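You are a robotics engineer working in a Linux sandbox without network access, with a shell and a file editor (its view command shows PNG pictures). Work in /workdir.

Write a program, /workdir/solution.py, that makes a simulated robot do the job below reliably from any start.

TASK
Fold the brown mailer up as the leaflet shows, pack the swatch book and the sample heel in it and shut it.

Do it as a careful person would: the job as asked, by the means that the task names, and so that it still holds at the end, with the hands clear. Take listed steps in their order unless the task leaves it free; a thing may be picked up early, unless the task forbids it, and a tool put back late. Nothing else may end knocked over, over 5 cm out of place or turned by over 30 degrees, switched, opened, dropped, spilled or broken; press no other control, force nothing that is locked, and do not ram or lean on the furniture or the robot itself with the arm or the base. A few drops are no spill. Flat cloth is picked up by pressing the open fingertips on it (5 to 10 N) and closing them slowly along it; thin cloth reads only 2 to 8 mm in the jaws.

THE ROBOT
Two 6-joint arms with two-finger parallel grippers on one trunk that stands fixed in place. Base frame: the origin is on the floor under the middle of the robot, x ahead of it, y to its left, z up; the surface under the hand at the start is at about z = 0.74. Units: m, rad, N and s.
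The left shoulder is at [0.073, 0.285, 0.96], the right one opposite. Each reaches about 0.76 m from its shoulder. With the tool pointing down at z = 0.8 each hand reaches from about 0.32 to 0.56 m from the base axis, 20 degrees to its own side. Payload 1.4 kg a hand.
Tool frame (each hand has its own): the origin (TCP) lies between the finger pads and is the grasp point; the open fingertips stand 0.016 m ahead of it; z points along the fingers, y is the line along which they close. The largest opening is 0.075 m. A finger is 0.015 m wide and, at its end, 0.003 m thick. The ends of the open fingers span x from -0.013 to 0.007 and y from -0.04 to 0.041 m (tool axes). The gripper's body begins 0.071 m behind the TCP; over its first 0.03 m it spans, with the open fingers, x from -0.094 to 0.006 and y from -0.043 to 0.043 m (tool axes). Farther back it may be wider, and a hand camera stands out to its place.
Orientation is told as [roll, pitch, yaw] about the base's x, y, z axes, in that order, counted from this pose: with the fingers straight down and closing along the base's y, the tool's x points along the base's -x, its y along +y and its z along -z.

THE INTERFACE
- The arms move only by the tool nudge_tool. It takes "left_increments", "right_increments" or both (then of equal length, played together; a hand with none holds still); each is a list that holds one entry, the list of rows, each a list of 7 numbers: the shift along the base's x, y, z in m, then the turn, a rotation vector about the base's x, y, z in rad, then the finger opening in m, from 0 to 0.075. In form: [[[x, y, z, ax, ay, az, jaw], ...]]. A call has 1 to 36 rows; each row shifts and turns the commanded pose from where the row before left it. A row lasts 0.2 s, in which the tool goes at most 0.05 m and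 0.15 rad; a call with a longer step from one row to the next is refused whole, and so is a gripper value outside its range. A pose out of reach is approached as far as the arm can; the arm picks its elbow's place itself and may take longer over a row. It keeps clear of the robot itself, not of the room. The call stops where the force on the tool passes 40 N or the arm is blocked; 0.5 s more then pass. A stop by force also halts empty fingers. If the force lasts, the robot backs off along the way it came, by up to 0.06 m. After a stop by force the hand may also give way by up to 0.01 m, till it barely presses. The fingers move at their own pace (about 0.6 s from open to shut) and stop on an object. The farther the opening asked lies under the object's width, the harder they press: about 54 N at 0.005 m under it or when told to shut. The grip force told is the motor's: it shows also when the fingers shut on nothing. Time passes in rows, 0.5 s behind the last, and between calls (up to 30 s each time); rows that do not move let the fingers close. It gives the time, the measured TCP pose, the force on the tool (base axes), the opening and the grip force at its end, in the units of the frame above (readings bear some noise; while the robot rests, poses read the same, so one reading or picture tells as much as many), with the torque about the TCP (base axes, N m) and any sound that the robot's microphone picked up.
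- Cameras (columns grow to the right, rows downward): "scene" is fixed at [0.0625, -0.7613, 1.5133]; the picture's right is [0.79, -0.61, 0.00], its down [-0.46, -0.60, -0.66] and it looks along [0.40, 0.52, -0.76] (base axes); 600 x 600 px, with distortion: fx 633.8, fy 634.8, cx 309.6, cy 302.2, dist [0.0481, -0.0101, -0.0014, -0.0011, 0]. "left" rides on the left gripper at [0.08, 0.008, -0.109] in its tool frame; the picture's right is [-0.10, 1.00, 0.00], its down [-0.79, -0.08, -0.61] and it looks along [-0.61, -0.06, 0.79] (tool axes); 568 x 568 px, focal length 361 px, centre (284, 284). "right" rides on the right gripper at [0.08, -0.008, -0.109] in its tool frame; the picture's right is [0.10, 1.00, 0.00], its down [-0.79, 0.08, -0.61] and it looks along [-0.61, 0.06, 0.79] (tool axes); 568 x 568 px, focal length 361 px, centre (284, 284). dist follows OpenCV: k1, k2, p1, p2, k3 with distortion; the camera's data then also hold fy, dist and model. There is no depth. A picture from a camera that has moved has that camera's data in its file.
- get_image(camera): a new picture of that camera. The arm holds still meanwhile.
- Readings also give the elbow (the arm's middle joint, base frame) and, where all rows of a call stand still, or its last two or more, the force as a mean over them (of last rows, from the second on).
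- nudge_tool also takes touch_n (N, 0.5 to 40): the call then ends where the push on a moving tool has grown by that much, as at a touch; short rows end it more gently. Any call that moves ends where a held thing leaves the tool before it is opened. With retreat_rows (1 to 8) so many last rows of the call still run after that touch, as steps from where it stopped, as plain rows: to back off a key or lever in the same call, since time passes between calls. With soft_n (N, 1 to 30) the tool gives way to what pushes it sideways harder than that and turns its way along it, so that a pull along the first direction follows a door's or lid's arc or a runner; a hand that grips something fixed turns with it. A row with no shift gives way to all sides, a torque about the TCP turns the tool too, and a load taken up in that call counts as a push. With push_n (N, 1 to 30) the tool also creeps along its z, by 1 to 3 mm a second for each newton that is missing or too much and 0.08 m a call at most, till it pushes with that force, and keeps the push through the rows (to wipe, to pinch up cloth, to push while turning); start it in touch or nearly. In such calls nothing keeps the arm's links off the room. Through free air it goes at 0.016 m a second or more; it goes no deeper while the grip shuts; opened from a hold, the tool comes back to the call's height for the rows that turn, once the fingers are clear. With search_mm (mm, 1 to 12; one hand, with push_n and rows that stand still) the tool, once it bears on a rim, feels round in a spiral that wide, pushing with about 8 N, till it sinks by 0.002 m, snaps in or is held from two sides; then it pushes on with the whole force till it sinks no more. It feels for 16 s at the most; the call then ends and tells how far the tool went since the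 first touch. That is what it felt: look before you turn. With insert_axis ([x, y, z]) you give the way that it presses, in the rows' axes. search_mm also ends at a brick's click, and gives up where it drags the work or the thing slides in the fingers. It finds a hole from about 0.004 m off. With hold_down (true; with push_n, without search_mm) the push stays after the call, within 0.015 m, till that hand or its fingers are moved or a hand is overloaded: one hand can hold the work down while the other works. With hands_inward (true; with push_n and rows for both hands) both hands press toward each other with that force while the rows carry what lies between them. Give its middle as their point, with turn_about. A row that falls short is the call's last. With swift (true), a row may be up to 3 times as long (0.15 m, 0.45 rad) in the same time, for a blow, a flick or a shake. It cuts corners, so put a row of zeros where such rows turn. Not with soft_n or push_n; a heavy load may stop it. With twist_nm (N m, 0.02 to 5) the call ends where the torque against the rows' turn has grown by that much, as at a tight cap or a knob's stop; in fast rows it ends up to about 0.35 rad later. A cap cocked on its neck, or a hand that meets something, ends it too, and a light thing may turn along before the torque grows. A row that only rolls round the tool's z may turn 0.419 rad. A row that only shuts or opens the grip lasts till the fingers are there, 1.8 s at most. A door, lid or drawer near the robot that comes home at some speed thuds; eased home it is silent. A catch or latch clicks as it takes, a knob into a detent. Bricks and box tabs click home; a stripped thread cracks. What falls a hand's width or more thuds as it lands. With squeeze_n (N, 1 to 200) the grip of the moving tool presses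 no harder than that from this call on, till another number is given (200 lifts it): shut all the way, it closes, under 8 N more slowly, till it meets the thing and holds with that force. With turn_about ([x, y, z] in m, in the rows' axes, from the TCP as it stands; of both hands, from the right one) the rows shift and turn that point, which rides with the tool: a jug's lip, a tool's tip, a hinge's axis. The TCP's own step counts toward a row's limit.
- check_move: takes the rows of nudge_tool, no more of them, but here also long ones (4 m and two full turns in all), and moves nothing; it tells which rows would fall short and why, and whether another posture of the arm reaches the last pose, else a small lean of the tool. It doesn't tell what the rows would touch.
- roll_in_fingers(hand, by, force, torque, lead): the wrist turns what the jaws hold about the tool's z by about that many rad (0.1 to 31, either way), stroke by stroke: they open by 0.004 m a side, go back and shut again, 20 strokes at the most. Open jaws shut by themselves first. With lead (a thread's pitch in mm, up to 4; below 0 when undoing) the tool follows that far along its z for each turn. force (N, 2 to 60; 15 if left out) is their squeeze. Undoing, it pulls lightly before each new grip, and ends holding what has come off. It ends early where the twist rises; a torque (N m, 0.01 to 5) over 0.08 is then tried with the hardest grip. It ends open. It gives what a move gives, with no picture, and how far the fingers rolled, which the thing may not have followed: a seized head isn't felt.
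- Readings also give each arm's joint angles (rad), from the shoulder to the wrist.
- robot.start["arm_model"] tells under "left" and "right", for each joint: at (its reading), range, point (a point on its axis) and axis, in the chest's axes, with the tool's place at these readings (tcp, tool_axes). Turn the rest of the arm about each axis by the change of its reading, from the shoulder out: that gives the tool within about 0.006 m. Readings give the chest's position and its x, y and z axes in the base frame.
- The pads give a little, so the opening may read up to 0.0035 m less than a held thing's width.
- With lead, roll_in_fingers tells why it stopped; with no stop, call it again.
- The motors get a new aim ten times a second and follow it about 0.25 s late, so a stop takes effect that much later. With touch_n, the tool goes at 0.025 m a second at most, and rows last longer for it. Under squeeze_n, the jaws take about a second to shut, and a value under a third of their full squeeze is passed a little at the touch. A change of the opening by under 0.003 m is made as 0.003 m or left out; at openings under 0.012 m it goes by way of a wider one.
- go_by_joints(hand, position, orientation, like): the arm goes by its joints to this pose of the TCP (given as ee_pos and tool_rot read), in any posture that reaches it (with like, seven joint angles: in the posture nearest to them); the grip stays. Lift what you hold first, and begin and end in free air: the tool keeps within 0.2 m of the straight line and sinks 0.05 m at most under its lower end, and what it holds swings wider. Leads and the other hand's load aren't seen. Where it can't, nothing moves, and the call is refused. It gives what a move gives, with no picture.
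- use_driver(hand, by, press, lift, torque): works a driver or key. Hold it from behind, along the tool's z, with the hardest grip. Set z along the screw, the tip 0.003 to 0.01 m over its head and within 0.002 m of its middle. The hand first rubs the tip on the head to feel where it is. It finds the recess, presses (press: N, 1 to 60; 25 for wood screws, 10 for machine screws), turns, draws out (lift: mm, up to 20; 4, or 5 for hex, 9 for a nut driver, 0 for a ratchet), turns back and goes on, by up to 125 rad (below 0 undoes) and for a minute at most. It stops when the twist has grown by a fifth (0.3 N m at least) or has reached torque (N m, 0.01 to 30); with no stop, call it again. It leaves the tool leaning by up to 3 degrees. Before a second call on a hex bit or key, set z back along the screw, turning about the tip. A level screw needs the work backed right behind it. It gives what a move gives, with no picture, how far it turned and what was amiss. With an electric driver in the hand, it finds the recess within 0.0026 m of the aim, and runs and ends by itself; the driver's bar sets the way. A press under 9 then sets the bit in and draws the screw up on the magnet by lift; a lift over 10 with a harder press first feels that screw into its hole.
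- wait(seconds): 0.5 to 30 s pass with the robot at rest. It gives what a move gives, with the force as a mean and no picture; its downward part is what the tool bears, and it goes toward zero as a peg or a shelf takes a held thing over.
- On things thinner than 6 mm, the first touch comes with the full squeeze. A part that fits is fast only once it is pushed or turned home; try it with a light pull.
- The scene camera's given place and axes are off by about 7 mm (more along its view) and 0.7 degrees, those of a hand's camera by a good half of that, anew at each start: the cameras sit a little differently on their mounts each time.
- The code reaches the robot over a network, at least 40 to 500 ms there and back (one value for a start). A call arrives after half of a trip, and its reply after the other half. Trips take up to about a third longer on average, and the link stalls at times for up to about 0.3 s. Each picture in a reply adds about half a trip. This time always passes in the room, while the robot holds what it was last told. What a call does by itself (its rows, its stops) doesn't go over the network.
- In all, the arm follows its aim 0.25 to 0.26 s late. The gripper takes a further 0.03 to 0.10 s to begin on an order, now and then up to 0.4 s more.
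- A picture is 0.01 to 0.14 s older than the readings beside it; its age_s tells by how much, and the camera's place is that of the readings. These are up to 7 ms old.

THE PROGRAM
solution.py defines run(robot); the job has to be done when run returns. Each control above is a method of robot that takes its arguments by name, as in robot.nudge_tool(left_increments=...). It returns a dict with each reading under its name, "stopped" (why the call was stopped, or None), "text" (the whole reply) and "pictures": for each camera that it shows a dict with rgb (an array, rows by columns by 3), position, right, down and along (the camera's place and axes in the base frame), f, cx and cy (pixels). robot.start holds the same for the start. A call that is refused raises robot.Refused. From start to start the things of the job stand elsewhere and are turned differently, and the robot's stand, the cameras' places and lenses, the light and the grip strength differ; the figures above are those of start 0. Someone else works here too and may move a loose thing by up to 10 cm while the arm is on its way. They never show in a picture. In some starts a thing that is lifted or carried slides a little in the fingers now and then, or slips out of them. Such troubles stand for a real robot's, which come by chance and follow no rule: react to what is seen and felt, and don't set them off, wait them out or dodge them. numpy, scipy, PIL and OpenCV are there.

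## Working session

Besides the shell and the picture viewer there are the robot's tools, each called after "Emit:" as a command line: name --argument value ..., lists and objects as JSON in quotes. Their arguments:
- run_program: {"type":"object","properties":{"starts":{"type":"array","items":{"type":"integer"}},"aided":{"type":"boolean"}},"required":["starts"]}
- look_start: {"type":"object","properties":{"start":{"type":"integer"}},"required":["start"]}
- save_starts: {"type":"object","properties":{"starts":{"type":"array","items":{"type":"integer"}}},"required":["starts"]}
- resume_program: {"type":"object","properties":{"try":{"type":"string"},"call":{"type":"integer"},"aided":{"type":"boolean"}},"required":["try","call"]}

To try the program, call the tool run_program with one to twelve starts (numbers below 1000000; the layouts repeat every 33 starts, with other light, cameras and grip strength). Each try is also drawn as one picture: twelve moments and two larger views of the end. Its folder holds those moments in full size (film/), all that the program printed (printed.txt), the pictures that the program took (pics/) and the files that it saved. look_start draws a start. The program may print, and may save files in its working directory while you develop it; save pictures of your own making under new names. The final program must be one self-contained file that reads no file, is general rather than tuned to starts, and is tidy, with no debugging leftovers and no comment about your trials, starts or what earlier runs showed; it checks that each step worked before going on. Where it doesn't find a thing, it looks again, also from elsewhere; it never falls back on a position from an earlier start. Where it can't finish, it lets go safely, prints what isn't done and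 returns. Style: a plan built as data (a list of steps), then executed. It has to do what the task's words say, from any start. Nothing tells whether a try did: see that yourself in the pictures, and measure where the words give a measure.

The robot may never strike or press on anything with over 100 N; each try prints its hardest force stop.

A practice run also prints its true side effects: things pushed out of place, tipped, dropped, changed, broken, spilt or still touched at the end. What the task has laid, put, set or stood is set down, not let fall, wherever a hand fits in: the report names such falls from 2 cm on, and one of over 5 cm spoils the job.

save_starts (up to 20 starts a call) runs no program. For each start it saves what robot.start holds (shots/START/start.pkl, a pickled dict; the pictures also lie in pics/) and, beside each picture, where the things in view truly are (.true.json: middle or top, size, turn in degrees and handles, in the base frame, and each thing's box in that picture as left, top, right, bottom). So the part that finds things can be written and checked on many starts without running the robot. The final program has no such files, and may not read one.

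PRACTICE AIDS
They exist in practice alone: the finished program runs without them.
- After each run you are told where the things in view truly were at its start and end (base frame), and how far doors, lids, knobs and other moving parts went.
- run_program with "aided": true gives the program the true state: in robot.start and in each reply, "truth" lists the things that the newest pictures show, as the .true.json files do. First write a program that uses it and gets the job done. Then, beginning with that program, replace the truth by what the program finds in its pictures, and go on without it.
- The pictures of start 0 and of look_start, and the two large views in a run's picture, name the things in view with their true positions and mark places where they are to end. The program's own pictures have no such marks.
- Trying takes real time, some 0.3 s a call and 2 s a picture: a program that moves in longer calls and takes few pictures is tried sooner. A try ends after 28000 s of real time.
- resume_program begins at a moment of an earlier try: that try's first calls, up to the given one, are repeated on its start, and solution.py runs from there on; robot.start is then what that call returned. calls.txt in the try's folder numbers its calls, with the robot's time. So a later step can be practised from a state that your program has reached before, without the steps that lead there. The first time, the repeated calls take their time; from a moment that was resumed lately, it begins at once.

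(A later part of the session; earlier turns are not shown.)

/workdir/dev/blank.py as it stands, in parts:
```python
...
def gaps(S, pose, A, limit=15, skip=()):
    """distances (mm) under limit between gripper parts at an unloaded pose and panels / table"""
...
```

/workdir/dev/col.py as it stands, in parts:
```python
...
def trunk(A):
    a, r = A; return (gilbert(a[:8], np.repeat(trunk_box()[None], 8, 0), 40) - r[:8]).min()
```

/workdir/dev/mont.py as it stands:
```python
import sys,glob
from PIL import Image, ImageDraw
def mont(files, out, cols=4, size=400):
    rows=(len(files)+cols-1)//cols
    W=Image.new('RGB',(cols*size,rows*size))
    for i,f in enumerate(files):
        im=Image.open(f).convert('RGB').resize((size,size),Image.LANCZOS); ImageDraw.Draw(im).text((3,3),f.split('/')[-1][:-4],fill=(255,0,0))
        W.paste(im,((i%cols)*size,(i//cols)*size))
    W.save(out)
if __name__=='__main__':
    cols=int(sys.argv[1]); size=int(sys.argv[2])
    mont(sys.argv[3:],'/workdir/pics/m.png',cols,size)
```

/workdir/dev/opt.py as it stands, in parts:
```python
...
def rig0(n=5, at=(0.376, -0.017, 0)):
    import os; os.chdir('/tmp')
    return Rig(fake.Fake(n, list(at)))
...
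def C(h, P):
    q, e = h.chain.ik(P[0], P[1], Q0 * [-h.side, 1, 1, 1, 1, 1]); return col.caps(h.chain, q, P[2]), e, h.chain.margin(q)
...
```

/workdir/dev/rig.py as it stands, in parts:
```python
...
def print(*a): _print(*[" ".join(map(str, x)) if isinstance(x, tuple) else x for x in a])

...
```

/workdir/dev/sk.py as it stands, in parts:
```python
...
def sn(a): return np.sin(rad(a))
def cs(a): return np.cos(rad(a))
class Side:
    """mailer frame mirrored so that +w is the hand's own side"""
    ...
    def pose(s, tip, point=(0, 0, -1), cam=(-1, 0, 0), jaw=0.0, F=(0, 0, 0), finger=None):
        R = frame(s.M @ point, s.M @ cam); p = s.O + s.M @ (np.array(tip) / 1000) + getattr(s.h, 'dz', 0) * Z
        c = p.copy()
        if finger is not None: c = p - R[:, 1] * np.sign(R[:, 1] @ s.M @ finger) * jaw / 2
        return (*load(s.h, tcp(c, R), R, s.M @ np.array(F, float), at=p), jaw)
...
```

```bash
cd /workdir && cat dev/kin.py dev/rig.py dev/sk.py
```

```text
import numpy as np
from scipy.spatial.transform import Rotation as Rot

R_DOWN = np.diag([-1.0, 1.0, -1.0])
def rot(v):
    return Rot.from_rotvec(np.asarray(v, float)).as_matrix()
def rotvec(R):
    return Rot.from_matrix(R).as_rotvec()
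def from_rpy(rpy):
    return Rot.from_euler('xyz', rpy).as_matrix() @ R_DOWN
def to_rpy(R):
    return Rot.from_matrix(R @ R_DOWN).as_euler('xyz')
def unit(v):
    v = np.asarray(v, float); return v / np.linalg.norm(v)
def frame(z, x):
    """tool axes with z along the fingers and x (camera side) as near as possible to the given one"""
    z = unit(z); x = unit(np.asarray(x, float) - z * np.dot(x, z))
    return np.stack([x, np.cross(z, x), z], 1)
def axis_rot(a, t):
    K = np.array([[0, -a[2], a[1]], [a[2], 0, -a[0]], [-a[1], a[0], 0]])
    return np.eye(3) + np.sin(t) * K + (1 - np.cos(t)) * (K @ K)

class Chain:
    USED = [0, 1, 3, 4, 5, 6]
    def __init__(s, m, chest=(0, 0, 0.96)):
        u = s.USED
        s.q0 = np.array(m['at'])[u]; s.lim = np.array(m['range'])[u]
        s.pt = np.array(m['point'])[u] + chest
        s.ax = np.array([unit(m['axis'][i]) for i in u])
        s.p0 = np.array(m['tcp']) + chest
        U, _, V = np.linalg.svd(np.array(m['tool_axes']).T); s.R0 = U @ V
    def fk(s, q, full=False):
        R = np.eye(3); t = np.zeros(3); P = []; A = []
        for i in range(6):
            P.append(R @ s.pt[i] + t); A.append(R @ s.ax[i])
            Ri = axis_rot(s.ax[i], q[i] - s.q0[i])
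            t = t + R @ (s.pt[i] - Ri @ s.pt[i]); R = R @ Ri
        p = R @ s.p0 + t; Rt = R @ s.R0
        return (p, Rt, np.array(P), np.array(A)) if full else (p, Rt)
    def jac(s, q):
        p, R, P, A = s.fk(q, True)
        return p, R, np.vstack([np.cross(A, p - P).T, A.T])
    def ik(s, p, R, q, n=60):
        q = np.array(q, float)
        for _ in range(n):
            pc, Rc, J = s.jac(q)
            e = np.r_[p - pc, rotvec(R @ Rc.T)]
            W = np.array([1, 1, 1, .2, .2, .2]); e = e * W; J = J * W[:, None]
            err = np.linalg.norm(e)
            if err < 1e-5: break
            dq = np.linalg.solve(J.T @ J + 1e-5 * np.eye(6), J.T @ e)
            dq *= min(1, 0.4 / np.abs(dq).max())
            q = np.clip(q + dq, s.lim[:, 0], s.lim[:, 1])
        return q, err
    def margin(s, q):
        return np.minimum(q - s.lim[:, 0], s.lim[:, 1] - q).min()
import numpy as np, json, pickle
from kin import *
import col
np.set_printoptions(precision=4, suppress=True, linewidth=200)
import builtins
_print = builtins.print
def print(*a): _print(*[" ".join(map(str, x)) if isinstance(x, tuple) else x for x in a])

RESUME = ('', 0)
class Hand:
    def __init__(s, name, start, model):
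        s.name = name; s.side = 1 if name == 'left' else -1
        s.chain = Chain(model, np.array([0, 0, 0.96]))
        s.dz = 0; s.read(start); s.sync(); s.jaw = min(0.075, round(s.gap + 0.0004, 3))
    def read(s, r):
        n = s.name
        if n + '_ee_pos' not in r: return
        s.p = np.array(r[n + '_ee_pos']); s.R = from_rpy(r[n + '_tool_rot'])
        s.q = np.array(r[n + '_joint angles'])[Chain.USED]
        s.f = np.array(r.get(n + '_mean force', r[n + '_force'])); s.gap = r[n + '_finger_gap']; s.grip = r[n + '_finger_force']
    def sync(s):
        s.cp, s.cR = s.p.copy(), s.R.copy()

class Rig:
    def __init__(s, robot):
        s.robot = robot; st = robot.start
        model = st.get('arm_model') or pickle.load(open('/workdir/shots/0/start.pkl', 'rb'))['arm_model']
        extra = 'left_ee_pos' not in st
        if extra: st = robot.wait(seconds=0.5)
        s.L = Hand('left', st, model['left']); s.R = Hand('right', st, model['right'])
        s.truth = {}; s.take(st); s.n = 0; s.shots = []; s.log = []; s.states = {}; s.mem = {}; s.check = False
        if RESUME[1]:
            s.states = {k: v for k, v in pickle.load(open('/workdir/runs/%s/state.pkl' % RESUME[0], 'rb')).items() if k <= RESUME[1]}
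            S = s.states[RESUME[1]]; s.n = RESUME[1] + extra; s.truth = dict(S['truth']); s.mem = dict(S['mem'])
            for h in (s.L, s.R): h.cp, h.cR, h.jaw, h.dz = S[h.name]
            s.take(st)
    def save(s):
        s.states[s.n] = dict(truth=dict(s.truth), mem=dict(s.mem), **{h.name: (h.cp, h.cR, h.jaw, getattr(h, 'dz', 0)) for h in (s.L, s.R)})
        pickle.dump(s.states, open('state.pkl', 'wb'))
    def take(s, r):
        s.L.read(r); s.R.read(r); s.last = r
        for t in r.get('truth', []) or []: s.truth[t['name'].replace('brown mailer ', '')] = t
    def move(s, paths, v=0.035, w=0.13, hold=0, **opt):
        """paths: {hand: [(p, R, jaw), ...]}, equally long; None keeps the last value."""
        hands = list(paths); n = max(len(paths[h]) for h in hands)
        cur = {h: (h.cp, h.cR, h.jaw) for h in hands}; rows = {h: [] for h in hands}; poses = {h: [] for h in hands}
        for i in range(n):
            tgt = {}
            for h in hands:
                t = paths[h][min(i, len(paths[h]) - 1)]; t = tuple(t) + (None,) * (3 - len(t))
                tgt[h] = tuple(c if x is None else x for x, c in zip(t, cur[h]))
            d = {h: (np.array(tgt[h][0]) - cur[h][0], rotvec(tgt[h][1] @ cur[h][1].T)) for h in hands}
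            k = max(1, *[int(np.ceil(max(np.linalg.norm(d[h][0]) / v, np.linalg.norm(d[h][1]) / w))) for h in hands])
            for h in hands:
                for j in range(1, k + 1):
                    jaw = cur[h][2] + (tgt[h][2] - cur[h][2]) * j / k
                    rows[h].append([*(d[h][0] / k), *(d[h][1] / k), float(np.clip(jaw, 0, 0.075))])
                    poses[h].append((cur[h][0] + d[h][0] * j / k, rot(d[h][1] * j / k) @ cur[h][1], jaw))
                cur[h] = (np.array(tgt[h][0], float), tgt[h][1], tgt[h][2])
        for h in hands:
            rows[h] += [[0] * 6 + [rows[h][-1][6]]] * hold; poses[h] += [poses[h][-1]] * hold
        N = len(rows[hands[0]])
        s.precheck(poses, N)
        if len(hands) == 1 and hasattr(s.robot, 'check_move') and s.check:
            h = hands[0]; cr = []; p, Rr = h.cp, h.cR
            for P in poses[h][-1::-max(1, N // 3)][::-1]:
                cr.append([*map(float, P[0] - p), *map(float, rotvec(P[1] @ Rr.T)), float(np.clip(P[2], 0, 0.075))]); p, Rr = P[:2]
            t = s.robot.check_move(**{h.name + '_increments': [cr]})['text']; s.n += 1; s.save()
            if 'every row' not in t: print('   CHECK', s.n, t[:150])
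        for a in range(0, N, 36):
            r = s.robot.nudge_tool(**{h.name + '_increments': [[[float(x) for x in row] for row in rows[h][a:a + 36]]] for h in hands}, **opt)
            s.take(r); s.n += 1
            for h in hands: h.cp, h.cR, h.jaw = poses[h][min(N, a + 36) - 1]
            s.save()
            s.log += [(h.name, h.cp, h.cR, h.p, h.R, h.q, h.f, np.array(r[h.name + '_wrist_torque']), hold) for h in hands]
            if r['stopped']:
                print('   stopped:', r['stopped'])
                for h in hands: h.sync()
                s.save()
                return r
            extra = [k for k in r if not (k in ('stopped', 'text', 'clock', 'truth', 'pictures') or k.startswith(('left_', 'right_', 'chest')) or 'joints allow' in k)]
            for k in extra: print('   note:', s.n, k[:12], str(r[k])[-110:])
        return r
    def precheck(s, poses, N):
        q = {h: h.q for h in (s.L, s.R)}; worst = 1; bad = {}; tr = 1
        for i in sorted({*range(0, N, 2), N - 1}):
            C = []
            for h in (s.L, s.R):
                p, R, j = poses[h][i] if h in poses else (h.p, h.R, h.jaw)
                q[h], e = h.chain.ik(p, R, q[h], 25); C.append(col.caps(h.chain, q[h], j)); tr = min(tr, col.trunk(C[-1]))
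                if e > 5e-4 and e > bad.get(h.name, (0,))[0]: bad[h.name] = (round(e, 4), i, q[h].round(2))
            worst = min(worst, col.clearance(*C))
        if worst < 0.02 or bad or tr < 0.002: print('   !! call', s.n + 1, 'clear %.3f trunk %.3f' % (worst, tr), bad)
    def go(s, h, p=None, R=None, jaw=None, **k):
        return s.move({h: [(p, R, jaw)]}, **k)
    def joints(s, h, p, R, like=None):
        kw = {} if like is None else dict(like=[like[0], like[1], 0, *like[2:]])
        r = s.robot.go_by_joints(hand=h.name, position=[float(x) for x in p], orientation=[float(x) for x in to_rpy(R)], **kw)
        s.take(r); s.n += 1; h.cp, h.cR = np.array(p, float), R
        if r['stopped']: print('   stopped:', r['stopped']); h.sync()
        return r
    def pic(s, cam):
        r = s.robot.get_image(camera=cam); s.take(r); s.n += 1
        p = r['pictures'][cam]; s.save()
        s.shots.append(dict(cam=cam, pic=p, truth=r.get('truth'), **{h.name: (h.p, h.R, h.q, h.gap) for h in (s.L, s.R)}))
        return p
    def dump(s):
        pickle.dump(s.shots, open('shots.pkl', 'wb')); pickle.dump(s.log, open('log.pkl', 'wb'))
    def say(s, tag, *hands):
        print(tag, *['| %s p %s err %s rot %.1f f %s gap %.4f' % (h.name[0], h.p, ((h.p - h.cp) * 1000).round(1), np.degrees(np.linalg.norm(rotvec(h.R @ h.cR.T))), h.f.round(1), h.gap) for h in hands])
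    def angles(s):
        return ' '.join('%s=%.0f' % (''.join(w[0] for w in k.split()) + k[-1], t['now']) for k, t in s.truth.items() if 'now' in t and abs(t['now']) > 0.9)

CAM_P = np.array([0.08, 0, -0.109]); CAM_Z = unit([-0.61, 0, 0.79])
def look_pose(eye, at, up):
    """TCP pose that puts the hand camera at eye, looking at a point; up = where the tool's x side goes"""
    z = unit(np.array(at, float) - eye); C = frame(z, up); Ct = frame(CAM_Z, [1, 0, 0])
    R = C @ Ct.T
    return np.array(eye) - R @ CAM_P, R

Z = np.array([0, 0, 1.0])
def tcp(p, R): return np.asarray(p) - 0.016 * R[:, 2]
def tip_of(h): return h.p + 0.016 * h.R[:, 2]
def land(g, h, reach=0.03):
    """lower the hand till it stops; leaves it just touching; returns tip position"""
    for k in range(12):
        p0 = h.p.copy(); g.go(h, h.cp - 0.005 * Z, hold=1)
        if p0[2] - h.p[2] < 0.0012 and h.p[2] - h.cp[2] > 0.005: break
    return tip_of(h)
def truth_frame(g):
    m = g.truth['brown mailer']; a = np.radians(m['yaw'] + 90)
    U = np.array([np.cos(a), np.sin(a), 0]); V = np.array([-np.sin(a), np.cos(a), 0])
    O = np.array([*m['centre'][:2], 0.74])
    return O, U, V, (lambda u, v, z: O + u * U + v * V + z * Z)

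KJ = np.array([80, 75, 80, 11, 11, 10.0])
def load(h, p, R, F, at=None, q=None):
    """command that leaves the tool at (p, R) while it pushes with F at the point at"""
    q, e = h.chain.ik(p, R, h.q if q is None else q)
    if e > 1e-3: print('   IK', h.name, p, round(e, 4), q)
    F = np.asarray(F, float)
    if not F.any(): return p, R
    pm, Rm, J = h.chain.jac(q)
    at = p + 0.016 * R[:, 2] if at is None else at
    p2, R2 = h.chain.fk(q + J.T @ np.r_[F, np.cross(at - p, F)] / KJ)
    return p + p2 - pm, R2 @ Rm.T @ R

def loadw(h, p, R, loads):
    """command that leaves the tool at (p, R) while it exerts the (point, force) pairs"""
    q, e = h.chain.ik(p, R, h.q)
    if e > 1e-3: print('   IK', h.name, p, round(e, 4), q)
    w = sum((np.r_[F, np.cross(at - p, F)] for at, F in loads), np.zeros(6))
    pm, Rm, J = h.chain.jac(q); p2, R2 = h.chain.fk(q + J.T @ w / KJ)
    return p + p2 - pm, R2 @ Rm.T @ R
from rig import *
rad = np.radians
def sn(a): return np.sin(rad(a))
def cs(a): return np.cos(rad(a))
class Side:
    """mailer frame mirrored so that +w is the hand's own side"""
    def __init__(s, g, h, O=None, yaw=None):
        if O is None:
            m = g.truth['brown mailer']; O = m['centre'][:2]; yaw = rad(m['yaw'] + 90)
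        s.g, s.h = g, h; s.O = np.array([*O, 0.74]); s.dz = getattr(h, 'dz', 0)
        s.M = np.array([[np.cos(yaw), -np.sin(yaw) * h.side, 0], [np.sin(yaw), np.cos(yaw) * h.side, 0], [0, 0, 1]])
    def pose(s, tip, point=(0, 0, -1), cam=(-1, 0, 0), jaw=0.0, F=(0, 0, 0), finger=None):
        R = frame(s.M @ point, s.M @ cam); p = s.O + s.M @ (np.array(tip) / 1000) + getattr(s.h, 'dz', 0) * Z
        c = p.copy()
        if finger is not None: c = p - R[:, 1] * np.sign(R[:, 1] @ s.M @ finger) * jaw / 2
        return (*load(s.h, tcp(c, R), R, s.M @ np.array(F, float), at=p), jaw)
    def W(s, p): return s.O + s.M @ (np.array(p, float) / 1000) + getattr(s.h, 'dz', 0) * Z
    def span(s, a, b, cam, Fa=(0, 0, 0), Fb=(0, 0, 0), jaw=None, lean=0):
        """fingertips at a and b"""
        A, B = s.W(a), s.W(b); y = unit(B - A); z = unit(-Z + y * y[2]); x = np.cross(y, z)
        if x @ s.M @ cam < 0: x, y = -x, -y
        R = np.stack([x, y, z], 1); R = rot(y * lean) @ R
        return (*loadw(s.h, tcp((A + B) / 2, R), R, [(A, s.M @ np.array(Fa, float)), (B, s.M @ np.array(Fb, float))]), np.linalg.norm(B - A) if jaw is None else jaw)
    def wrench(s):
        h = s.h; qc, _ = h.chain.ik(h.cp, h.cR, h.q); qm, _ = h.chain.ik(h.p, h.R, h.q)
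        p, R, J = h.chain.jac(qm); w = np.linalg.solve(J.T, KJ * (qc - qm))
        return (s.M.T @ w[:3]).round(1), (s.M.T @ w[3:] * h.side).round(2)
    def tip(s, finger=None):
        h = s.h; p = tip_of(h) - getattr(h, 'dz', 0) * Z
        if finger is not None: p = p + h.R[:, 1] * np.sign(h.R[:, 1] @ s.M @ finger) * h.gap / 2
        return (s.M.T @ (p - s.O) * 1000).round(1)
    def force(s):
        """force the hand exerts, from the joint deflection"""
        h = s.h; qc, _ = h.chain.ik(h.cp, h.cR, h.q); qm, _ = h.chain.ik(h.p, h.R, h.q)
        p, R, J = h.chain.jac(qm); r = 0.016 * R[:, 2]; Jt = J[:3] + np.cross(J[3:].T, r).T
        w = np.array([.3, .3, .3, 1, 1, 1])
        return (s.M.T @ np.linalg.lstsq(Jt.T * w[:, None], KJ * (qc - qm) * w, rcond=None)[0]).round(1)
def park(g, *hands):
    g.move({h: [([h.cp[0], h.cp[1], max(h.cp[2], 0.87)],), ([0.30, 0.27 * h.side, 0.95], R_DOWN)] for h in hands})
def mailer(g):
    m = g.truth['brown mailer']; return 'mailer %s yaw %.0f tilt %s' % (m['centre'], m['yaw'] + 90, m.get('tilt'))
def shift_book(g, to):
    L = g.L
    for k in range(2):
        b = g.truth['swatch book']; a = rad((b['yaw'] - 90) % 180 + 90); c = np.array(b['centre'])
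        R = frame(-Z, [np.cos(a), np.sin(a), 0]); R2 = frame(-Z, [-1, 0, 0]); T = np.array([*to, c[2]])
        g.go(L, c + 0.06 * Z, R, 0.075, hold=1); g.pic('left')
        if np.linalg.norm(g.truth['swatch book']['centre'] - c) < 0.003: break
        print('book moved', c, g.truth['swatch book']['centre'])
    g.go(L, c + 0.011 * Z, hold=1)
    g.go(L, jaw=0.0, hold=3, squeeze_n=20); print('book gap', L.gap)
    g.move({L: [(c + 0.07 * Z,), (T + 0.07 * Z, R2), (T + 0.012 * Z,)]}, hold=2)
    g.go(L, jaw=0.075, hold=3); g.go(L, T + 0.12 * Z)
def drag(g, to):
    m = g.truth['brown mailer']; O = np.array(m['centre'][:2]); yaw = rad(m['yaw'] + 90)
    def P(h, t, z, f):
        S = Side(g, h, O + t * (np.array(to) - O), yaw * (1 - t)); d = np.array([*unit(np.array(to) - O), 0])
        return S.pose((-20, 90, z), (0.2, -0.3, -1), (-1, 0.5, 0), 0, np.array([0, 0, -f]) + (t > 0) * 0.5 * f * (S.M.T @ d))
    H = (g.L, g.R)
    g.move({h: [P(h, 0, 100, 0), P(h, 0, 15, 0)] for h in H})
    g.move({h: [P(h, 0, 3, 0), P(h, 0, 3, 12)] for h in H}, v=0.015, hold=1)
    g.move({h: [P(h, t, 3, 12) for t in np.linspace(0.01, 1.12, 5)] for h in H}, v=0.012, hold=1)
    g.move({h: [P(h, 1.12, 3, 0), P(h, 1.12, 60, 0)] for h in H}, v=0.02)
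```

```bash
cd /workdir && cat dev/f1.py dev/f2.py dev/f3.py dev/e7.py dev/e14.py dev/blank.py dev/opt.py dev/col.py dev/fake.py
```

```text
from sk import *
def ang(g, k): return g.truth[k]['now']
def hold(S, u, w, f, lean=(-0.2, -0.8), cam=(-1, 1, 0), pull=(0, 0), low=3):
    g, h = S.g, S.h; P = lambda z, F: S.pose((u, w, z), (*lean, -1), cam, 0, F)
    g.move({h: [P(90, (0, 0, 0)), P(25, (0, 0, 0))]})
    g.move({h: [P(low, (0, 0, 0)), P(low, (0, 0, -f / 2)), P(low, (*pull, -f))]}, v=0.012, hold=1)
    S.up = [P(low, (0, 0, -f / 2)), P(low, (0, 0, 0)), P(90, (0, 0, 0))]
def unhold(S): S.g.move({S.h: S.up}, v=0.02)
def b2(g, top=42):
    L, R = g.L, g.R; l, r = Side(g, L), Side(g, R)
    def pad(th, f=0, up=0, rr=191, over=0):
        ga = max(0, th - 10) if th > 4 else 0
        if th: up = up + (f * sn(min(th, 10)) if th < 10 else 0)
        return r.pose((64 - rr * cs(th) - 3, 35, rr * sn(th) - over), (-0.08, -0.2, -1), (0, 1, 0), 0, (f * cs(ga), -0.1 * f, up - f * sn(ga)))
    def rep(tag): print(tag, r.tip(), r.force(), g.angles(), mailer(g)[7:], g.n)
    hold(l, 95, -5, 22, pull=(-4, 0))
    g.move({R: [pad(0, rr=215, over=-60), pad(0, rr=215, over=-12)]}, hold=1)
    land(g, R); R.dz = r.tip()[2] / 1000
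    g.move({R: [pad(0, 0, -2, 215), pad(0, 0, -2, 191), pad(0, 13, -2)]}, v=0.005, hold=1); rep('slid')
    for a in (10, 18, 24, 32, top):
        g.move({R: [pad(a, 13 if a < 35 else 11, 0.5)]}, v=0.004, hold=1); rep(a)
    g.move({R: [pad(30, 4), pad(18, 2), pad(14, 0, 0, 215), pad(25, 0, 0, 225)]}, v=0.012, hold=1); rep('rel')
    unhold(l); park(g, L, R); g.pic('scene'); rep('free')
def run(robot):
    g = Rig(robot); b2(g)
from f1 import *
def side(S, u, w, z, slope, yaw=20, F=(0, 0, 0)):
    return S.pose((u, w, z), (sn(yaw) * cs(slope), -cs(yaw) * cs(slope), -sn(slope)), (-1, -0.3, 0), 0, F)
def b1(g):
    L, R = g.L, g.R; l, r = Side(g, L), Side(g, R)
    def rep(tag): print(tag, r.tip(), r.force(), g.angles(), mailer(g)[7:], g.n)
    hold(l, -85, 30, 24, lean=(0, -0.55), cam=(-0.2, 1, 0))
    g.move({R: [side(r, 200, 185, 90, 40), side(r, 200, 175, 14, 35)]}, hold=1)
    land(g, R); R.dz += r.tip()[2] / 1000; rep('landed')
    g.move({R: [side(r, 200, 175, -1, 35), side(r, 212, 125, -1, 35)]}, v=0.008, hold=1); rep('under')
    def arc(c, rr=272): return side(r, -64 + rr * cs(c), 90, rr * sn(c), 12, 15, (-1.5 * sn(c), 0, 1.5 * cs(c)))
    g.move({R: [side(r, 212, 120, 25, 30), arc(12)]}, v=0.012, hold=1); rep('in')
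    for c in (25, 40, 55, 66): g.move({R: [arc(c - 7), arc(c)]}, v=0.02, hold=1); rep(c)
    g.pic('scene')
    g.move({R: [arc(c) for c in (55, 45, 35, 25, 15)]}, v=0.025, hold=1); rep('down')
    return l, r
def run(robot):
    g = Rig(robot); b1(g)
from f2 import *
def side(S, u, w, z, slope, yaw=20, F=(0, 0, 0), up=0.3):
    return S.pose((u, w, z), (sn(yaw) * cs(slope), -cs(yaw) * cs(slope), -sn(slope)), (-1, -up * sn(slope), up * cs(slope)), 0, F)
def back(g):
    L, R = g.L, g.R; l, r = Side(g, L), Side(g, R)
    def rep(tag): print(tag, r.tip(), r.force(), g.angles(), mailer(g)[7:], g.n)
    def arc(t, rr, f, sl=10, up=0.1, fr=0.0, w=80):
        return side(r, 64 + rr * cs(t) + 6 * sn(t), w, rr * sn(t) - 6 * cs(t), sl, 12, (-f * sn(t) - fr * cs(t), 0, f * cs(t) - fr * sn(t)), up)
    g.go(R, *arc(24, 140, 0, 14))
    g.move({L: [(L.p + 0.002 * Z, L.R), (L.p + 0.09 * Z,)]}, v=0.02)
    hold(l, 0, 62, 22, lean=(0, -0.6), cam=(0, 1, 0)); rep('held')
    for t in (35, 60, 88): g.move({R: [arc(t - 12, 140, 3), arc(t, 140, 3)]}, v=0.02, hold=1); rep(t)
    g.move({R: [arc(t, 140, 0) for t in (70, 55, 36)]}, v=0.025, hold=1); rep('relax')
    unhold(l); l, r = Side(g, L), Side(g, R); hold(l, 20, 200, 26, lean=(0, -0.5), cam=(-1, 0.6, 0)); rep('held')
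    for t, rr in ((70, 140), (95, 135), (120, 125), (145, 115), (168, 105)):
        g.move({R: [arc(t - 12, rr + 4, 2, 10 + max(0, t - 90) * .3, max(.1, (t - 90) / 80), 0.5), arc(t, rr, 2.2, 10 + max(0, t - 80) * .3, max(.1, (t - 80) / 80), 0.5)]}, v=0.015, hold=1); rep(t)
    g.pic('scene')
    g.move({R: [arc(t, 110, 0, 20, max(.1, (t - 80) / 80)) for t in (140, 120, 100, 80, 68)] + [arc(68, 110, 0, 20, w=200)]}, v=0.02, hold=1); rep('relax')
    unhold(l); park(g, L, R); rep('free'); g.pic('scene')
def run(robot):
    g = Rig(robot); back(g)
from sk import *
def setup(g):
    L, R = g.L, g.R
    park(g, L, R); g.pic('scene')
    shift_book(g, (0.33, 0.35)); drag(g, (0.37, 0)); park(g, L, R); g.pic('scene'); print(mailer(g), g.n)
def run(robot):
    g = Rig(robot); L, R = g.L, g.R
    setup(g); print('setup', g.n)
    l, r = Side(g, L), Side(g, R)
    hold = lambda u, v, z, f: l.pose((u, v, z), (-0.35, -0.6, -1), (-1, 0.7, 0), 0, (-0.1 * f, 0, -f))
    def rep(tag):
        g.pic('right'); t = r.tip(); f = r.force(); print(tag, t, f, 'M %.2f' % ((f[0] * t[2] - (f[2] - 1) * (t[0] + 64)) / 1000), g.angles(), mailer(g)[7:], g.n)
    def pad(th, h=0, up=0, rr=63, over=0, t=-0.08, lat=0):
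        return r.pose((-64 - rr * cs(th) - 3, 35, rr * sn(th) - over), (t, lat, -1), (0, 1, 0), 0.0, (h, -0.1 * h, up))
    g.move({L: [hold(18, -10, 40, 0)], R: [pad(0, rr=83, over=-50)]}, hold=1)
    g.move({L: [hold(18, -10, 3, 0), hold(18, -10, 3, 18)], R: [pad(0, rr=83, over=-10)]}, v=0.01, hold=2)
    land(g, R); R.dz = r.tip()[2] / 1000
    g.move({R: [pad(0, 0, -2, 83), pad(0, 0, -2, 38)]}, v=0.004, hold=1); print('slid', R.dz, r.tip(), r.force())
    g.move({R: [pad(0, 9, -3)]}, v=0.004, hold=1)
    g.move({R: [pad(5, 9, 1), pad(12, 9, 2), pad(22, 9, 2)]}, v=0.002, hold=1); rep(22)
    g.move({R: [pad(32, 8, 1.5)]}, v=0.002, hold=1); rep(32)
    g.move({R: [pad(25, 3, -1), pad(10, 0, 0, 75, 8)]}, v=0.006, hold=2); rep('rel')
    g.move({R: [pad(10, 1, 0, 63, 8, 0.1, -0.2), pad(10, 7, 0, 63, 8, 0.1, -0.2), pad(30, 7, 1.5, 63, 8, 0.1, -0.2), pad(45, 5, 1.5, 63, 8, 0.1, -0.2)]}, v=0.004, hold=1); rep(45)
    g.move({R: [pad(60, 4, 1.5, 63, 8, 0.1, -0.3)]}, v=0.004, hold=1); rep(60)
    g.move({R: [pad(45, 0, 0, 63, 8, 0.1, -0.3), pad(25, 0, 0, 75, 20, 0.1, -0.3)]}, v=0.006, hold=2); rep('rel')
    g.move({L: [hold(18, -10, 3, 0), hold(18, -10, 20, 0), hold(55, 20, 20, 0), hold(55, 20, 3, 0), hold(55, 20, 3, 14)]}, v=0.015, hold=1)
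    for th, t in ((45, 0.1), (70, 0.1), (90, 0.1), (110, 0.1), (130, 0), (150, 0), (170, 0)):
        g.move({R: [pad(th, 2, 0, 63, 15, t, -0.3) if th < 80 else r.pose((-64 - 50 * cs(th) - 5 * sn(th), 45, 50 * sn(th) - 5 * cs(th)), (t, -0.3, -1), (0, 1, 0), 0, 3 * np.array([sn(th), 0, cs(th)]))]}, v=0.008, hold=2); rep(th)
    g.move({R: [r.pose((-40, 45, 70), (0, -0.3, -1), (0, 1, 0)), r.pose((-100, 45, 90), (0, -0.3, -1), (0, 1, 0))]}, v=0.01, hold=3); rep('rel')
from sk import *
def run(robot):
    g = Rig(robot); L, R = g.L, g.R; H = (L, R)
    S = {h: Side(g, h) for h in H}
    def pad(h, th, f=0, up=0, rr=61, over=0, t=0.08):
        ga = max(th / 2, th - 22)
        return S[h].pose((0, 170 + rr * cs(th) + 3, rr * sn(th) - over), (0.0, t, -1), (-1, 0, 0), 0.0, (0, -f * cs(ga), up - f * sn(ga)))
    def rep(tag): print(tag, *[(S[h].tip()[1:], S[h].force()[1:]) for h in H], g.angles(), g.n, g.truth['brown mailer']['centre'][1:])
    g.move({h: [pad(h, 0, rr=85, over=-50), pad(h, 0, rr=85, over=-12)] for h in H}, hold=1)
    for h in H: land(g, h); h.dz = S[h].tip()[2] / 1000
    g.move({h: [pad(h, 0, 0, -2, 85), pad(h, 0, 0, -2, 61), pad(h, 0, 11, -2)] for h in H}, v=0.005, hold=1); rep('slid')
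    for a in (8, 16, 26, 38, 50, 65, 80):
        g.move({h: [pad(h, a, 11, 1)] for h in H}, v=0.003, hold=1); rep(a)
    g.move({h: [pad(h, 60, 0, 0, 61), pad(h, 40, 0, 0, 100)] for h in H}, v=0.01, hold=2); rep('rest')
"""articulated blank (mm, mailer frame u,v,z) and the real gripper's hull"""
from kin import *
import col
def mirror(P): return P + [(u, -v) for u, v in P[::-1]]
# name: parent, hinge point, hinge axis (positive = fold up), outline
PANELS = {'base': (None, (0, 0), (1, 0), mirror([(-64, 103.5), (64, 103.5)])),
          'front': ('base', (-64, 0), (0, 1), mirror([(-127, 99), (-64, 99)])),
          'back': ('base', (64, 0), (0, -1), mirror([(64, 99), (127, 99)])),
          'lid': ('back', (127, 0), (0, -1), mirror([(127, 92), (251, 92)])),
          'flap': ('lid', (251, 0), (0, -1), mirror([(251, 88), (292, 88), (303, 83), (308, 71)]))}
for n, s in (('L', 1), ('R', -1)):
    f = lambda P, k=1: [(k * u, s * v) for u, v in P]
    ear = [(67.5, 99), (125, 99), (123, 133), (110, 157), (71, 157), (67.5, 153.5)]
    PANELS.update({'fear' + n: ('front', (0, s * 99), (s, 0), f(ear, -1)), 'bear' + n: ('back', (0, s * 99), (s, 0), f(ear)),
                   'outer' + n: ('base', (0, s * 103.5), (s, 0), f([(-65.5, 103.5), (65.5, 103.5), (65.5, 166.5), (-65.5, 166.5)])),
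                   'top' + n: ('outer' + n, (0, s * 166.5), (s, 0), f([(-62, 166.5), (62, 166.5), (62, 173), (-62, 173)])),
                   'inner' + n: ('top' + n, (0, s * 173), (s, 0), f([(-62, 173), (62, 173), (60, 233), (-60, 233)])),
                   'wing' + n: ('lid', (0, s * 92), (s, 0), f([(130, 92), (244, 92), (224, 145), (180, 145), (162.5, 134), (145, 121), (134.5, 106)]))})
def frames(A):
    T = {}
    for n, (par, p, ax, _) in PANELS.items():
        if par is None: T[n] = (np.eye(3), np.zeros(3)); continue
        R = axis_rot(np.array([*ax, 0.]), np.radians(A.get(n, A.get(n[:-1], 0)))); p = np.array([*p, 1.5]); Rp, tp = T[par]
        T[n] = (Rp @ R, Rp @ (p - R @ p) + tp)
    return T
def polys(A):
    T = frames(A); return {n: np.array([(*q, 1.5) for q in v[3]]) @ T[n][0].T + T[n][1] for n, v in PANELS.items()}
def gripper(jaw):
    j = jaw / 2; P = {}
    prof = [(16, -4, 3), (-4, -15, 7), (-24, -28, 15), (-39, -40, 22), (-52, -60, 28), (-71, -94, 28)]
    for g, n in ((1, '+'), (-1, '-')):
        for k, (a, b) in enumerate(((0, 2), (2, 4), (4, 5))):
            P['f%s%d' % (n, k)] = [(x, g * (j + y), z) for z, xa, yb in (prof[a], prof[b]) for x in (xa, 7) for y in (0, yb)]
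    P['body'] = [(x, y, z) for x in (-94, 6) for y in (-43, 43) for z in (-71, -101)]
    P['motor'] = [(-44 + x, y, z) for x in (-32, 32) for y in (-32, 32) for z in (-101, -210)]
    P['cam'] = [(80 + x, y, -118 + z) for x in (-24, 24) for y in (-24, 24) for z in (-22, 22)]
    P['arm'] = [(x, y, z) for x in (0, 70) for y in (-15, 15) for z in (-105, -135)]
    return {k: np.array(v, float) for k, v in P.items()}
def gaps(S, pose, A, limit=15, skip=()):
    """distances (mm) under limit between gripper parts at an unloaded pose and panels / table"""
    p, R, jaw = pose; M = S.M @ np.diag([1, S.h.side, 1]); Rm = M.T @ R; pm = M.T @ (p - S.O) * 1000
    G = {k: v @ Rm.T + pm for k, v in gripper(jaw * 1000).items()}; B = polys(A)
    pairs = [(a, b) for a in G for b in B if b not in skip]; pad = lambda v: v[np.arange(8) % len(v)]
    d = col.gilbert(np.array([G[a] for a, b in pairs]), np.array([pad(B[b]) for a, b in pairs]), 80) - 1.5
    out = {}
    for (a, b), x in zip(pairs, d):
        k = (a[:2] if a[0] == 'f' else a) + ':' + b
        if x < min(limit, out.get(k, 99)): out[k] = round(x)
    for a in ('body', 'motor', 'cam'):
        if G[a][:, 2].min() < limit: out[a + ':table'] = round(G[a][:, 2].min())
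    return out
"""offline helpers: clearance of pose pairs"""
from sk import *
import fake
def rig0(n=5, at=(0.376, -0.017, 0)):
    import os; os.chdir('/tmp')
    return Rig(fake.Fake(n, list(at)))
Q0 = np.array([0.4, 0.5, 2, 0.5, 1.57, 0])
def C(h, P):
    q, e = h.chain.ik(P[0], P[1], Q0 * [-h.side, 1, 1, 1, 1, 1]); return col.caps(h.chain, q, P[2]), e, h.chain.margin(q)
def score(h1, P1, h2, P2):
    A = [C(h1, P) for P in P1]; B = [C(h2, P) for P in P2]
    return (min(col.clearance(a[0], b[0]) for a in A for b in B), min(col.trunk(a[0]) for a in A + B), max(a[1] for a in A + B), min(a[2] for a in A + B))
"""convex-part model of the arms, for planning only"""
from kin import *
import os, json, itertools
X0 = dict(tipx=-.01, tipy=.003, bx=-.085, by=.03, bz=-.052, cx=.007, fz=-.071, fr=.004,
          ox0=-.094, ox1=.006, oy=.043, oz0=-.071, oz1=-.101, orad=.004,
          mr=.03, mz=-.15, camx=.095, camz=-.12, camr=.022, sr=.01,
          j5a=.06, j5b=-.06, j5r=.03, j5z=-.17, wy=.03, wr=.035, eo=.07, fo=0., far=.04, lr=.03, uar=.04,
          tx=.12, tz=.93, tz0=.8)
X = json.load(open('/workdir/dev/col.json')) if os.path.exists('/workdir/dev/col.json') else dict(X0)
def links(C, q):
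    p, R, P, A = C.fk(q, True); n = A[1]; pl = lambda Y: Y - n * ((Y - P[0]) @ n)
    return dict(p=p, R=R, S=pl(P[1]), E=pl(P[2]), W=pl(P[3]), n=n, a5=A[4])
def parts(K, jaw, x=None):
    """K: dict of arrays with a leading sample axis -> vertices (n, parts, 12, 3), radii"""
    x = x or X; j = np.asarray(jaw) / 2; o = 0 * j
    def T(pts): return K['p'][:, None] + np.einsum('nij,nkj->nki', K['R'], np.stack([np.stack([a + o, b + o, c + o], -1) for a, b, c in pts], 1))
    L = []
    for g in (1, -1):
        L.append((T([(a, g * (j + b), z) for z, xa, yb in ((.016, x['tipx'], x['tipy']), (x['bz'], x['bx'], x['by']), (x['fz'], x['bx'], x['by'])) for a in (xa, x['cx']) for b in (0, yb)]), x['fr']))
    L.append((T(list(itertools.product((x['ox0'], x['ox1']), (x['oy'], -x['oy']), (x['oz0'], x['oz1'])))), x['orad']))
    L.append((T([(-.044, 0, -.11), (-.044, 0, x['mz'])]), x['mr']))
    L.append((T([(x['camx'], 0, x['camz'])]), x['camr'])); L.append((T([(x['camx'], 0, x['camz']), (-.044, 0, -.13)]), x['sr']))
    c5 = T([(-.044, 0, x['j5z'])])[:, 0]; W, E, n = K['W'], K['E'], K['n']; f = (W - E) / np.linalg.norm(W - E, axis=1)[:, None]; up = np.cross(f, n)
    S = lambda *a: np.stack(a, 1)
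    L += [(S(c5 - K['a5'] * x['j5a'], c5 - K['a5'] * x['j5b']), x['j5r']), (S(W + n * x['wy'], W - n * x['wy']), x['wr']), (S(E + up * x['eo'], W + up * x['fo']), x['far']),
          (S(W, c5 - K['a5'] * x['j5a']), x['lr']), (S(K['S'], E), x['uar'])]
    return np.stack([v[:, np.arange(12) % v.shape[1]] for v, r in L], 1), np.array([r for v, r in L])
def gilbert(A, B, it=40):
    """distance between the hulls of A and B, (m, k, 3) each"""
    i = np.arange(len(A)); v = A.mean(1) - B.mean(1); best = np.zeros(len(A))
    for _ in range(it):
        w = A[i, np.einsum('mkj,mj->mk', A, v).argmin(1)] - B[i, np.einsum('mkj,mj->mk', B, v).argmax(1)]
        best = np.maximum(best, (w * v).sum(1) / (np.linalg.norm(v, axis=1) + 1e-12))
        d = w - v; v = v + d * np.clip(-(v * d).sum(1) / ((d * d).sum(1) + 1e-15), 0, 1)[:, None]
    return (np.linalg.norm(v, axis=1) + best) / 2
def caps(C, q, jaw):
    V, r = parts({k: v[None] for k, v in links(C, q).items()}, np.array([jaw])); return V[0], r
def clearance(A, B, which=False):
    (a, r), (b, s) = A, B; i, j = np.divmod(np.arange(len(r) * len(s)), len(s))
    d = gilbert(a[i], b[j], 25) - r[i] - s[j]
    return (d.min(), i[d.argmin()], j[d.argmin()]) if which else d.min()
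def trunk_box(x=None):
    x = x or X; return np.array(list(itertools.product((-.1, x['tx']), (-.45, .45), (x['tz0'], x['tz']))))
def trunk(A):
    a, r = A; return (gilbert(a[:8], np.repeat(trunk_box()[None], 8, 0), 40) - r[:8]).min()
"""dry run: python3 fake.py MODULE START [x y yawdeg]"""
from rig import *
import sys, importlib, os
class Fake:
    class Refused(Exception): pass
    def __init__(s, n, at=None):
        s.start = pickle.load(open(f'/workdir/shots/{n}/start.pkl', 'rb')); T = {}
        for c in ('scene', 'left', 'right'):
            for t in json.load(open(f'/workdir/shots/{n}/pics/000_{c}.true.json'))['things']: T[t['name']] = t
        if at: T['brown mailer'].update(centre=[at[0], at[1], 0.741], yaw=at[2] - 90)
        s.start['truth'] = list(T.values()); s.H = {n: Hand(n, s.start, s.start['arm_model'][n]) for n in ('left', 'right')}
    def reply(s):
        r = dict(s.start, stopped=None, text=''); r.pop('arm_model')
        for n, h in s.H.items():
            p = h.cp.copy(); low = min((p + h.cR @ [0, k * h.jaw / 2, 0.016])[2] for k in (1, -1)); p[2] += max(0, 0.74 - low)
            h.q, e = h.chain.ik(p, h.cR, h.q)
            r.update({n + '_ee_pos': p, n + '_tool_rot': to_rpy(h.cR), n + '_joint angles': np.insert(h.q, 2, 0), n + '_finger_gap': h.jaw})
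        return {k: v for k, v in r.items() if k in ('stopped', 'text', 'truth', 'pictures', 'clock') or k.startswith(('left_', 'right_'))}
    def nudge_tool(s, **k):
        for n, h in s.H.items():
            for w in k.get(n + '_increments', [[]])[0]:
                h.cp = h.cp + w[:3]; h.cR = rot(w[3:6]) @ h.cR; h.jaw = w[6]; h.q, e = h.chain.ik(h.cp, h.cR, h.q, 3)
        return s.reply()
    def get_image(s, camera): return s.reply()
    def wait(s, seconds): return s.reply()
if __name__ == '__main__':
    os.chdir('/tmp'); importlib.import_module(sys.argv[1]).run(Fake(int(sys.argv[2]), [float(x) for x in sys.argv[3:]]))
```

View /workdir/start0/pics/000_scene.png

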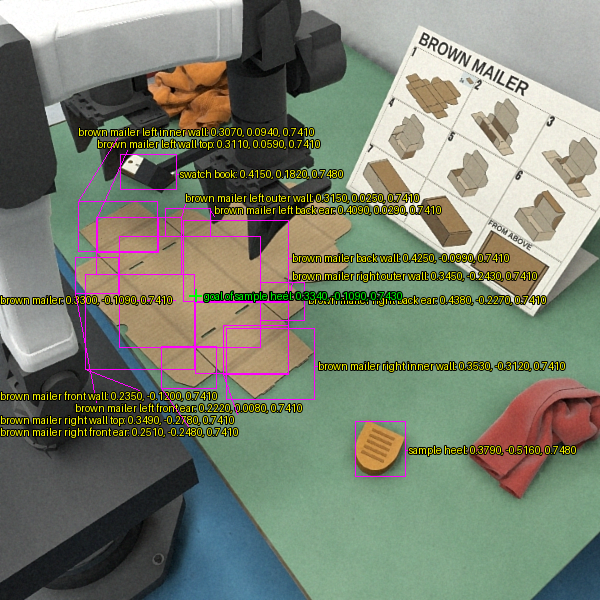

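```bash
cd /workdir && ls runs/046_start5 runs/046_start5/pics && python3 dev/mont.py 2 600 $(ls runs/046_start5/pics/*.png | tail -2)
```

```text
runs/046_start5:
calls.txt
film
film.png
pics
printed.txt
solution.py
state.pkl

runs/046_start5/pics:
088_scene.json
088_scene.png
093_scene.json
093_scene.png
```

View /workdir/pics/m.png

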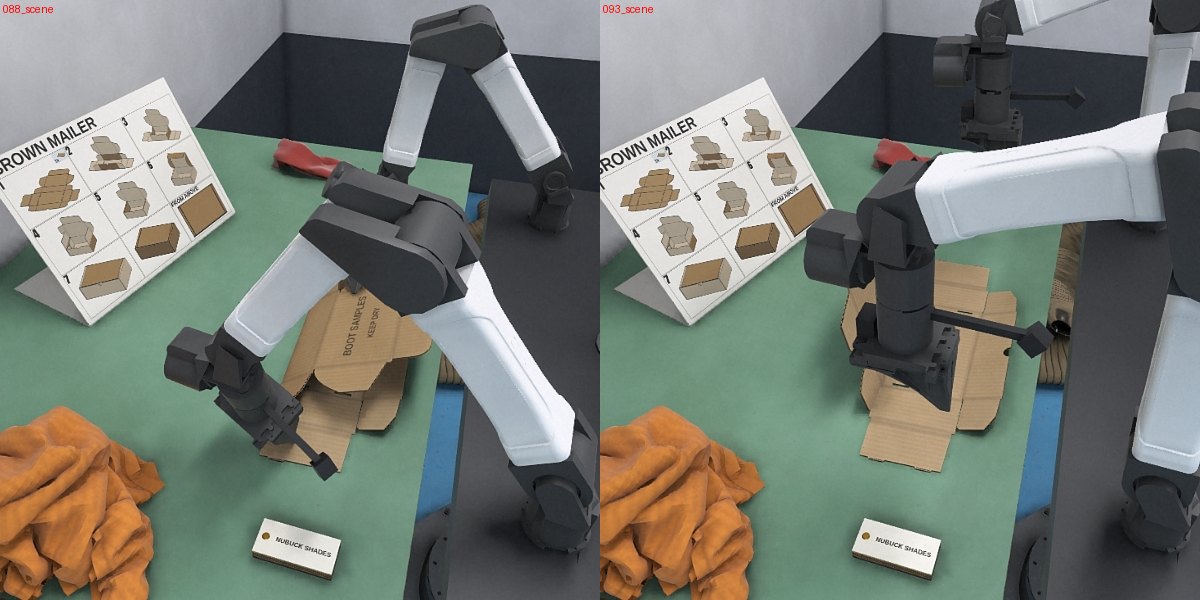

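```bash
cd /workdir
cat > dev/g0.py <<'EOF'
from f1 import *
def axes(slope, yaw, roll):
    z = np.array([sn(yaw) * cs(slope), -cs(yaw) * cs(slope), -sn(slope)]); a = np.array([-cs(yaw), -sn(yaw), 0])
    b = np.array([-sn(yaw) * sn(slope), cs(yaw) * sn(slope), -cs(slope)])
    return z, a * cs(roll) + b * sn(roll)
def fing(S, tip, o, F=(0, 0, 0), jaw=0.0, finger=None):
    return S.pose(tip, *axes(*o), jaw, F, finger)
def ear_pt(k, th, ph, l=38, rho=17, off=5):
    """k=-1 front, +1 back: point outside the ear's face and the folding direction"""
    er = np.array([k * cs(th), 0, sn(th)]); n = np.array([-k * sn(th), 0, cs(th)]); w = np.array([0, 1., 0])
    d = -sn(ph) * w + cs(ph) * n
    return np.array([k * 64, 99, 1.5]) + rho * er + l * (cs(ph) * w + sn(ph) * n) - off * d, d
EOF
cat > dev/t16.py <<'EOF'
from opt import *
from g0 import *
import blank, itertools
g = rig0(); l, r = Side(g, g.L), Side(g, g.R)
H = [l.pose((0, 62, 3), (0, -0.6, -1), (0, 1, 0), 0, (0, 0, -14))]
for k, name in ((-1, 'fearR'), (1, 'bearR')):
    for ph in (-15, 45, 90, 125, 155):
        A = dict(front=73, back=73, lid=3); A[name] = max(ph, 0)
        if k == 1: A['fearR'] = 80
        res = []
        for o in itertools.product((30, 45, 60), (-15, 10, 35, 60), (-30, 0, 35, 70)):
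            P = fing(r, ear_pt(k, 73, ph)[0], o); c, e, m = C(g.R, P)
            if e > 1e-4 or m < 0.12: continue
            G = blank.gaps(r, P, A, 40, skip=('base', 'outerR', 'topR', 'innerR'))
            own = min([v for n, v in G.items() if n.endswith(name)] + [40]); oth = min([v for n, v in G.items() if not n.endswith(name)] + [40])
            res.append((min(oth, 20) + 2 * min(own, 0), o, own, oth, round(col.trunk(c) * 1000)))
        res = [x for x in sorted(res, reverse=True) if x[4] > 5][:7]
        print(name, ph, [x[1:] for x in res])
EOF
cd dev && time python3 t16.py
```

```text
   IK right [ 0.281  -0.1583  0.7615] 0.3744 [-0.3099  1.7717  3.0543 -1.5359  1.2561  1.4191]
   IK right [ 0.281  -0.1583  0.7615] 0.229 [ 0.2594  1.3689  3.0543 -1.5359  1.3423  1.4361]
   IK right [ 0.281  -0.1583  0.7615] 0.1407 [ 0.3426  1.0606  3.0543 -1.5359  1.4142  0.8686]
   IK right [ 0.281  -0.1583  0.7615] 0.0943 [ 0.5027  0.8933  3.0543 -1.5359  1.5527  0.3387]
   IK right [ 0.2832 -0.1571  0.7648] 0.0121 [ 0.3289  0.8714  3.0543 -1.5359  1.4335  1.9558]
   IK right [ 0.2832 -0.1571  0.7648] 0.0044 [ 0.3104  0.6036  3.0543 -1.2996  1.4206  1.4189]
fearR -15 [((60, -15, 70), -1, 27, 19), ((45, 10, 70), -1, 18, 12), ((45, -15, 70), -1, 18, 21), ((30, 10, 35), -1, 1, 11), ((30, -15, 35), -2, 1, 29), ((30, 10, 70), -1, -22, 7), ((30, -15, 70), -2, -22, 24)]
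   IK right [ 0.3173 -0.1533  0.7726] 0.194 [ 0.2484  1.2428  3.0543 -1.5359  1.333   1.954 ]
   IK right [ 0.3173 -0.1533  0.7726] 0.1188 [ 0.2317  0.9923  3.0543 -1.5359  1.3189  1.4216]
   IK right [ 0.3173 -0.1533  0.7726] 0.0479 [ 0.2984  0.778   3.02   -1.5359  1.3762  0.8459]
   IK right [ 0.3173 -0.1533  0.7726] 0.0074 [ 0.4271  0.6411  3.0151 -1.5359  1.4873  0.3008]
fearR 45 [((60, 60, 0), 0, 30, 8), ((60, 35, -30), 0, 30, 16), ((45, 35, 70), 0, 29, 9), ((45, 35, -30), 0, 27, 7), ((45, 10, -30), 1, 27, 6), ((60, 10, 70), -1, 34, 30), ((60, 10, -30), -1, 31, 9)]
   IK right [ 0.3314 -0.1279  0.7769] 0.1452 [ 0.3752  1.0771  3.0293 -1.5359  1.4423  2.0197]
   IK right [ 0.3314 -0.1279  0.7769] 0.0647 [ 0.3518  0.8904  2.9577 -1.5359  1.4222  1.4843]
fearR 90 [((60, 10, 70), 0, 31, 44), ((60, -15, 70), 0, 34, 65), ((45, 35, 70), 0, 24, 12), ((45, 10, 70), 0, 31, 48), ((45, -15, 70), 1, 33, 68), ((60, 60, 0), -1, 20, 12), ((60, 35, -30), -1, 27, 22)]
   IK right [ 0.3275 -0.1052  0.7757] 0.1321 [ 0.5003  1.0614  2.9897 -1.5359  1.5457  2.0595]
   IK right [ 0.3275 -0.1052  0.7757] 0.058 [ 0.4743  0.8853  2.9323 -1.5359  1.5281  1.5461]
   IK right [ 0.3297 -0.104   0.779 ] 0.0048 [ 0.5073  0.5481  2.8792 -1.0709  1.5593  2.0595]
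   IK right [ 0.3326 -0.1023  0.7816] 0.0047 [ 0.5097  0.3055  2.6847 -0.372   1.5639  2.0595]
fearR 125 [((60, 10, 70), 0, 22, 41), ((60, -15, 70), 0, 28, 61), ((60, -15, 35), 1, 24, 40), ((45, 10, 70), 1, 21, 44), ((45, -15, 70), 1, 28, 64), ((60, 10, -30), -1, 24, 12), ((45, 10, -30), -1, 22, 9)]
   IK right [ 0.3147 -0.0906  0.7718] 0.1565 [ 0.5985  1.098   3.0202 -1.5359  1.6177  2.0595]
   IK right [ 0.3147 -0.0906  0.7718] 0.0756 [ 0.5784  0.9245  2.9475 -1.5359  1.6182  1.5983]
   IK right [ 0.3147 -0.0906  0.7718] 0.002 [ 0.6156  0.7233  2.9154 -1.5359  1.6505  1.0061]
   IK right [ 0.3169 -0.0893  0.7751] 0.0188 [ 0.604   0.5805  2.8881 -1.1106  1.6276  2.0595]
   IK right [ 0.3198 -0.0877  0.7776] 0.0193 [ 0.592   0.3201  2.6997 -0.4006  1.605   2.0595]
fearR 155 [((60, -15, 70), 1, 15, 48), ((45, -15, 70), 1, 14, 52), ((60, -15, 35), 0, 13, 29), ((60, -15, -30), -1, 13, 8), ((45, -15, 35), -1, 13, 31), ((45, -15, -30), -1, 13, 9), ((60, 10, 70), 0, 9, 30)]
bearR -15 [((30, -15, 0), 4, 20, 117), ((45, 10, 0), -1, 23, 66), ((45, -15, 0), 0, 18, 111), ((30, 10, 0), -1, 20, 62), ((45, 35, 0), -2, 29, 54), ((30, 35, 0), -2, 20, 41), ((45, -15, -30), 5, 15, 119)]
bearR 45 [((60, 60, 0), -1, 33, 67), ((60, 60, -30), -1, 31, 66), ((60, 35, 0), -1, 21, 35), ((60, 35, -30), -1, 33, 95), ((45, 60, 70), -1, 26, 34), ((45, 60, 0), -1, 24, 41), ((45, 60, -30), -1, 27, 47)]
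bearR 90 [((45, 35, 35), 0, 21, 8), ((30, 10, 0), 1, 23, 15), ((60, 35, -30), -1, 25, 81), ((45, 35, 0), -1, 28, 16), ((45, 35, -30), -1, 24, 57), ((45, 10, -30), -1, 24, 49), ((30, 35, 0), -1, 26, 11)]
bearR 125 [((30, 35, 0), 3, 17, 12), ((60, 35, -30), -1, 18, 85), ((30, 35, 35), 2, 15, 32), ((45, 35, 0), 2, 12, 17), ((45, 35, -30), 0, 11, 60), ((60, 60, 70), 0, 10, 11), ((60, 60, 35), 1, 10, 15)]
bearR 155 [((45, 35, -30), 1, 11, 72), ((30, 35, 35), 2, 10, 38), ((60, 60, 0), 2, 7, 69), ((60, 35, -30), 1, 3, 96), ((30, 35, 0), 1, 3, 17), ((60, 60, 70), 1, -1, 15), ((60, 60, 35), 0, -1, 19)]
real	0m4.673s
user	0m4.747s
sys	0m0.044s
```

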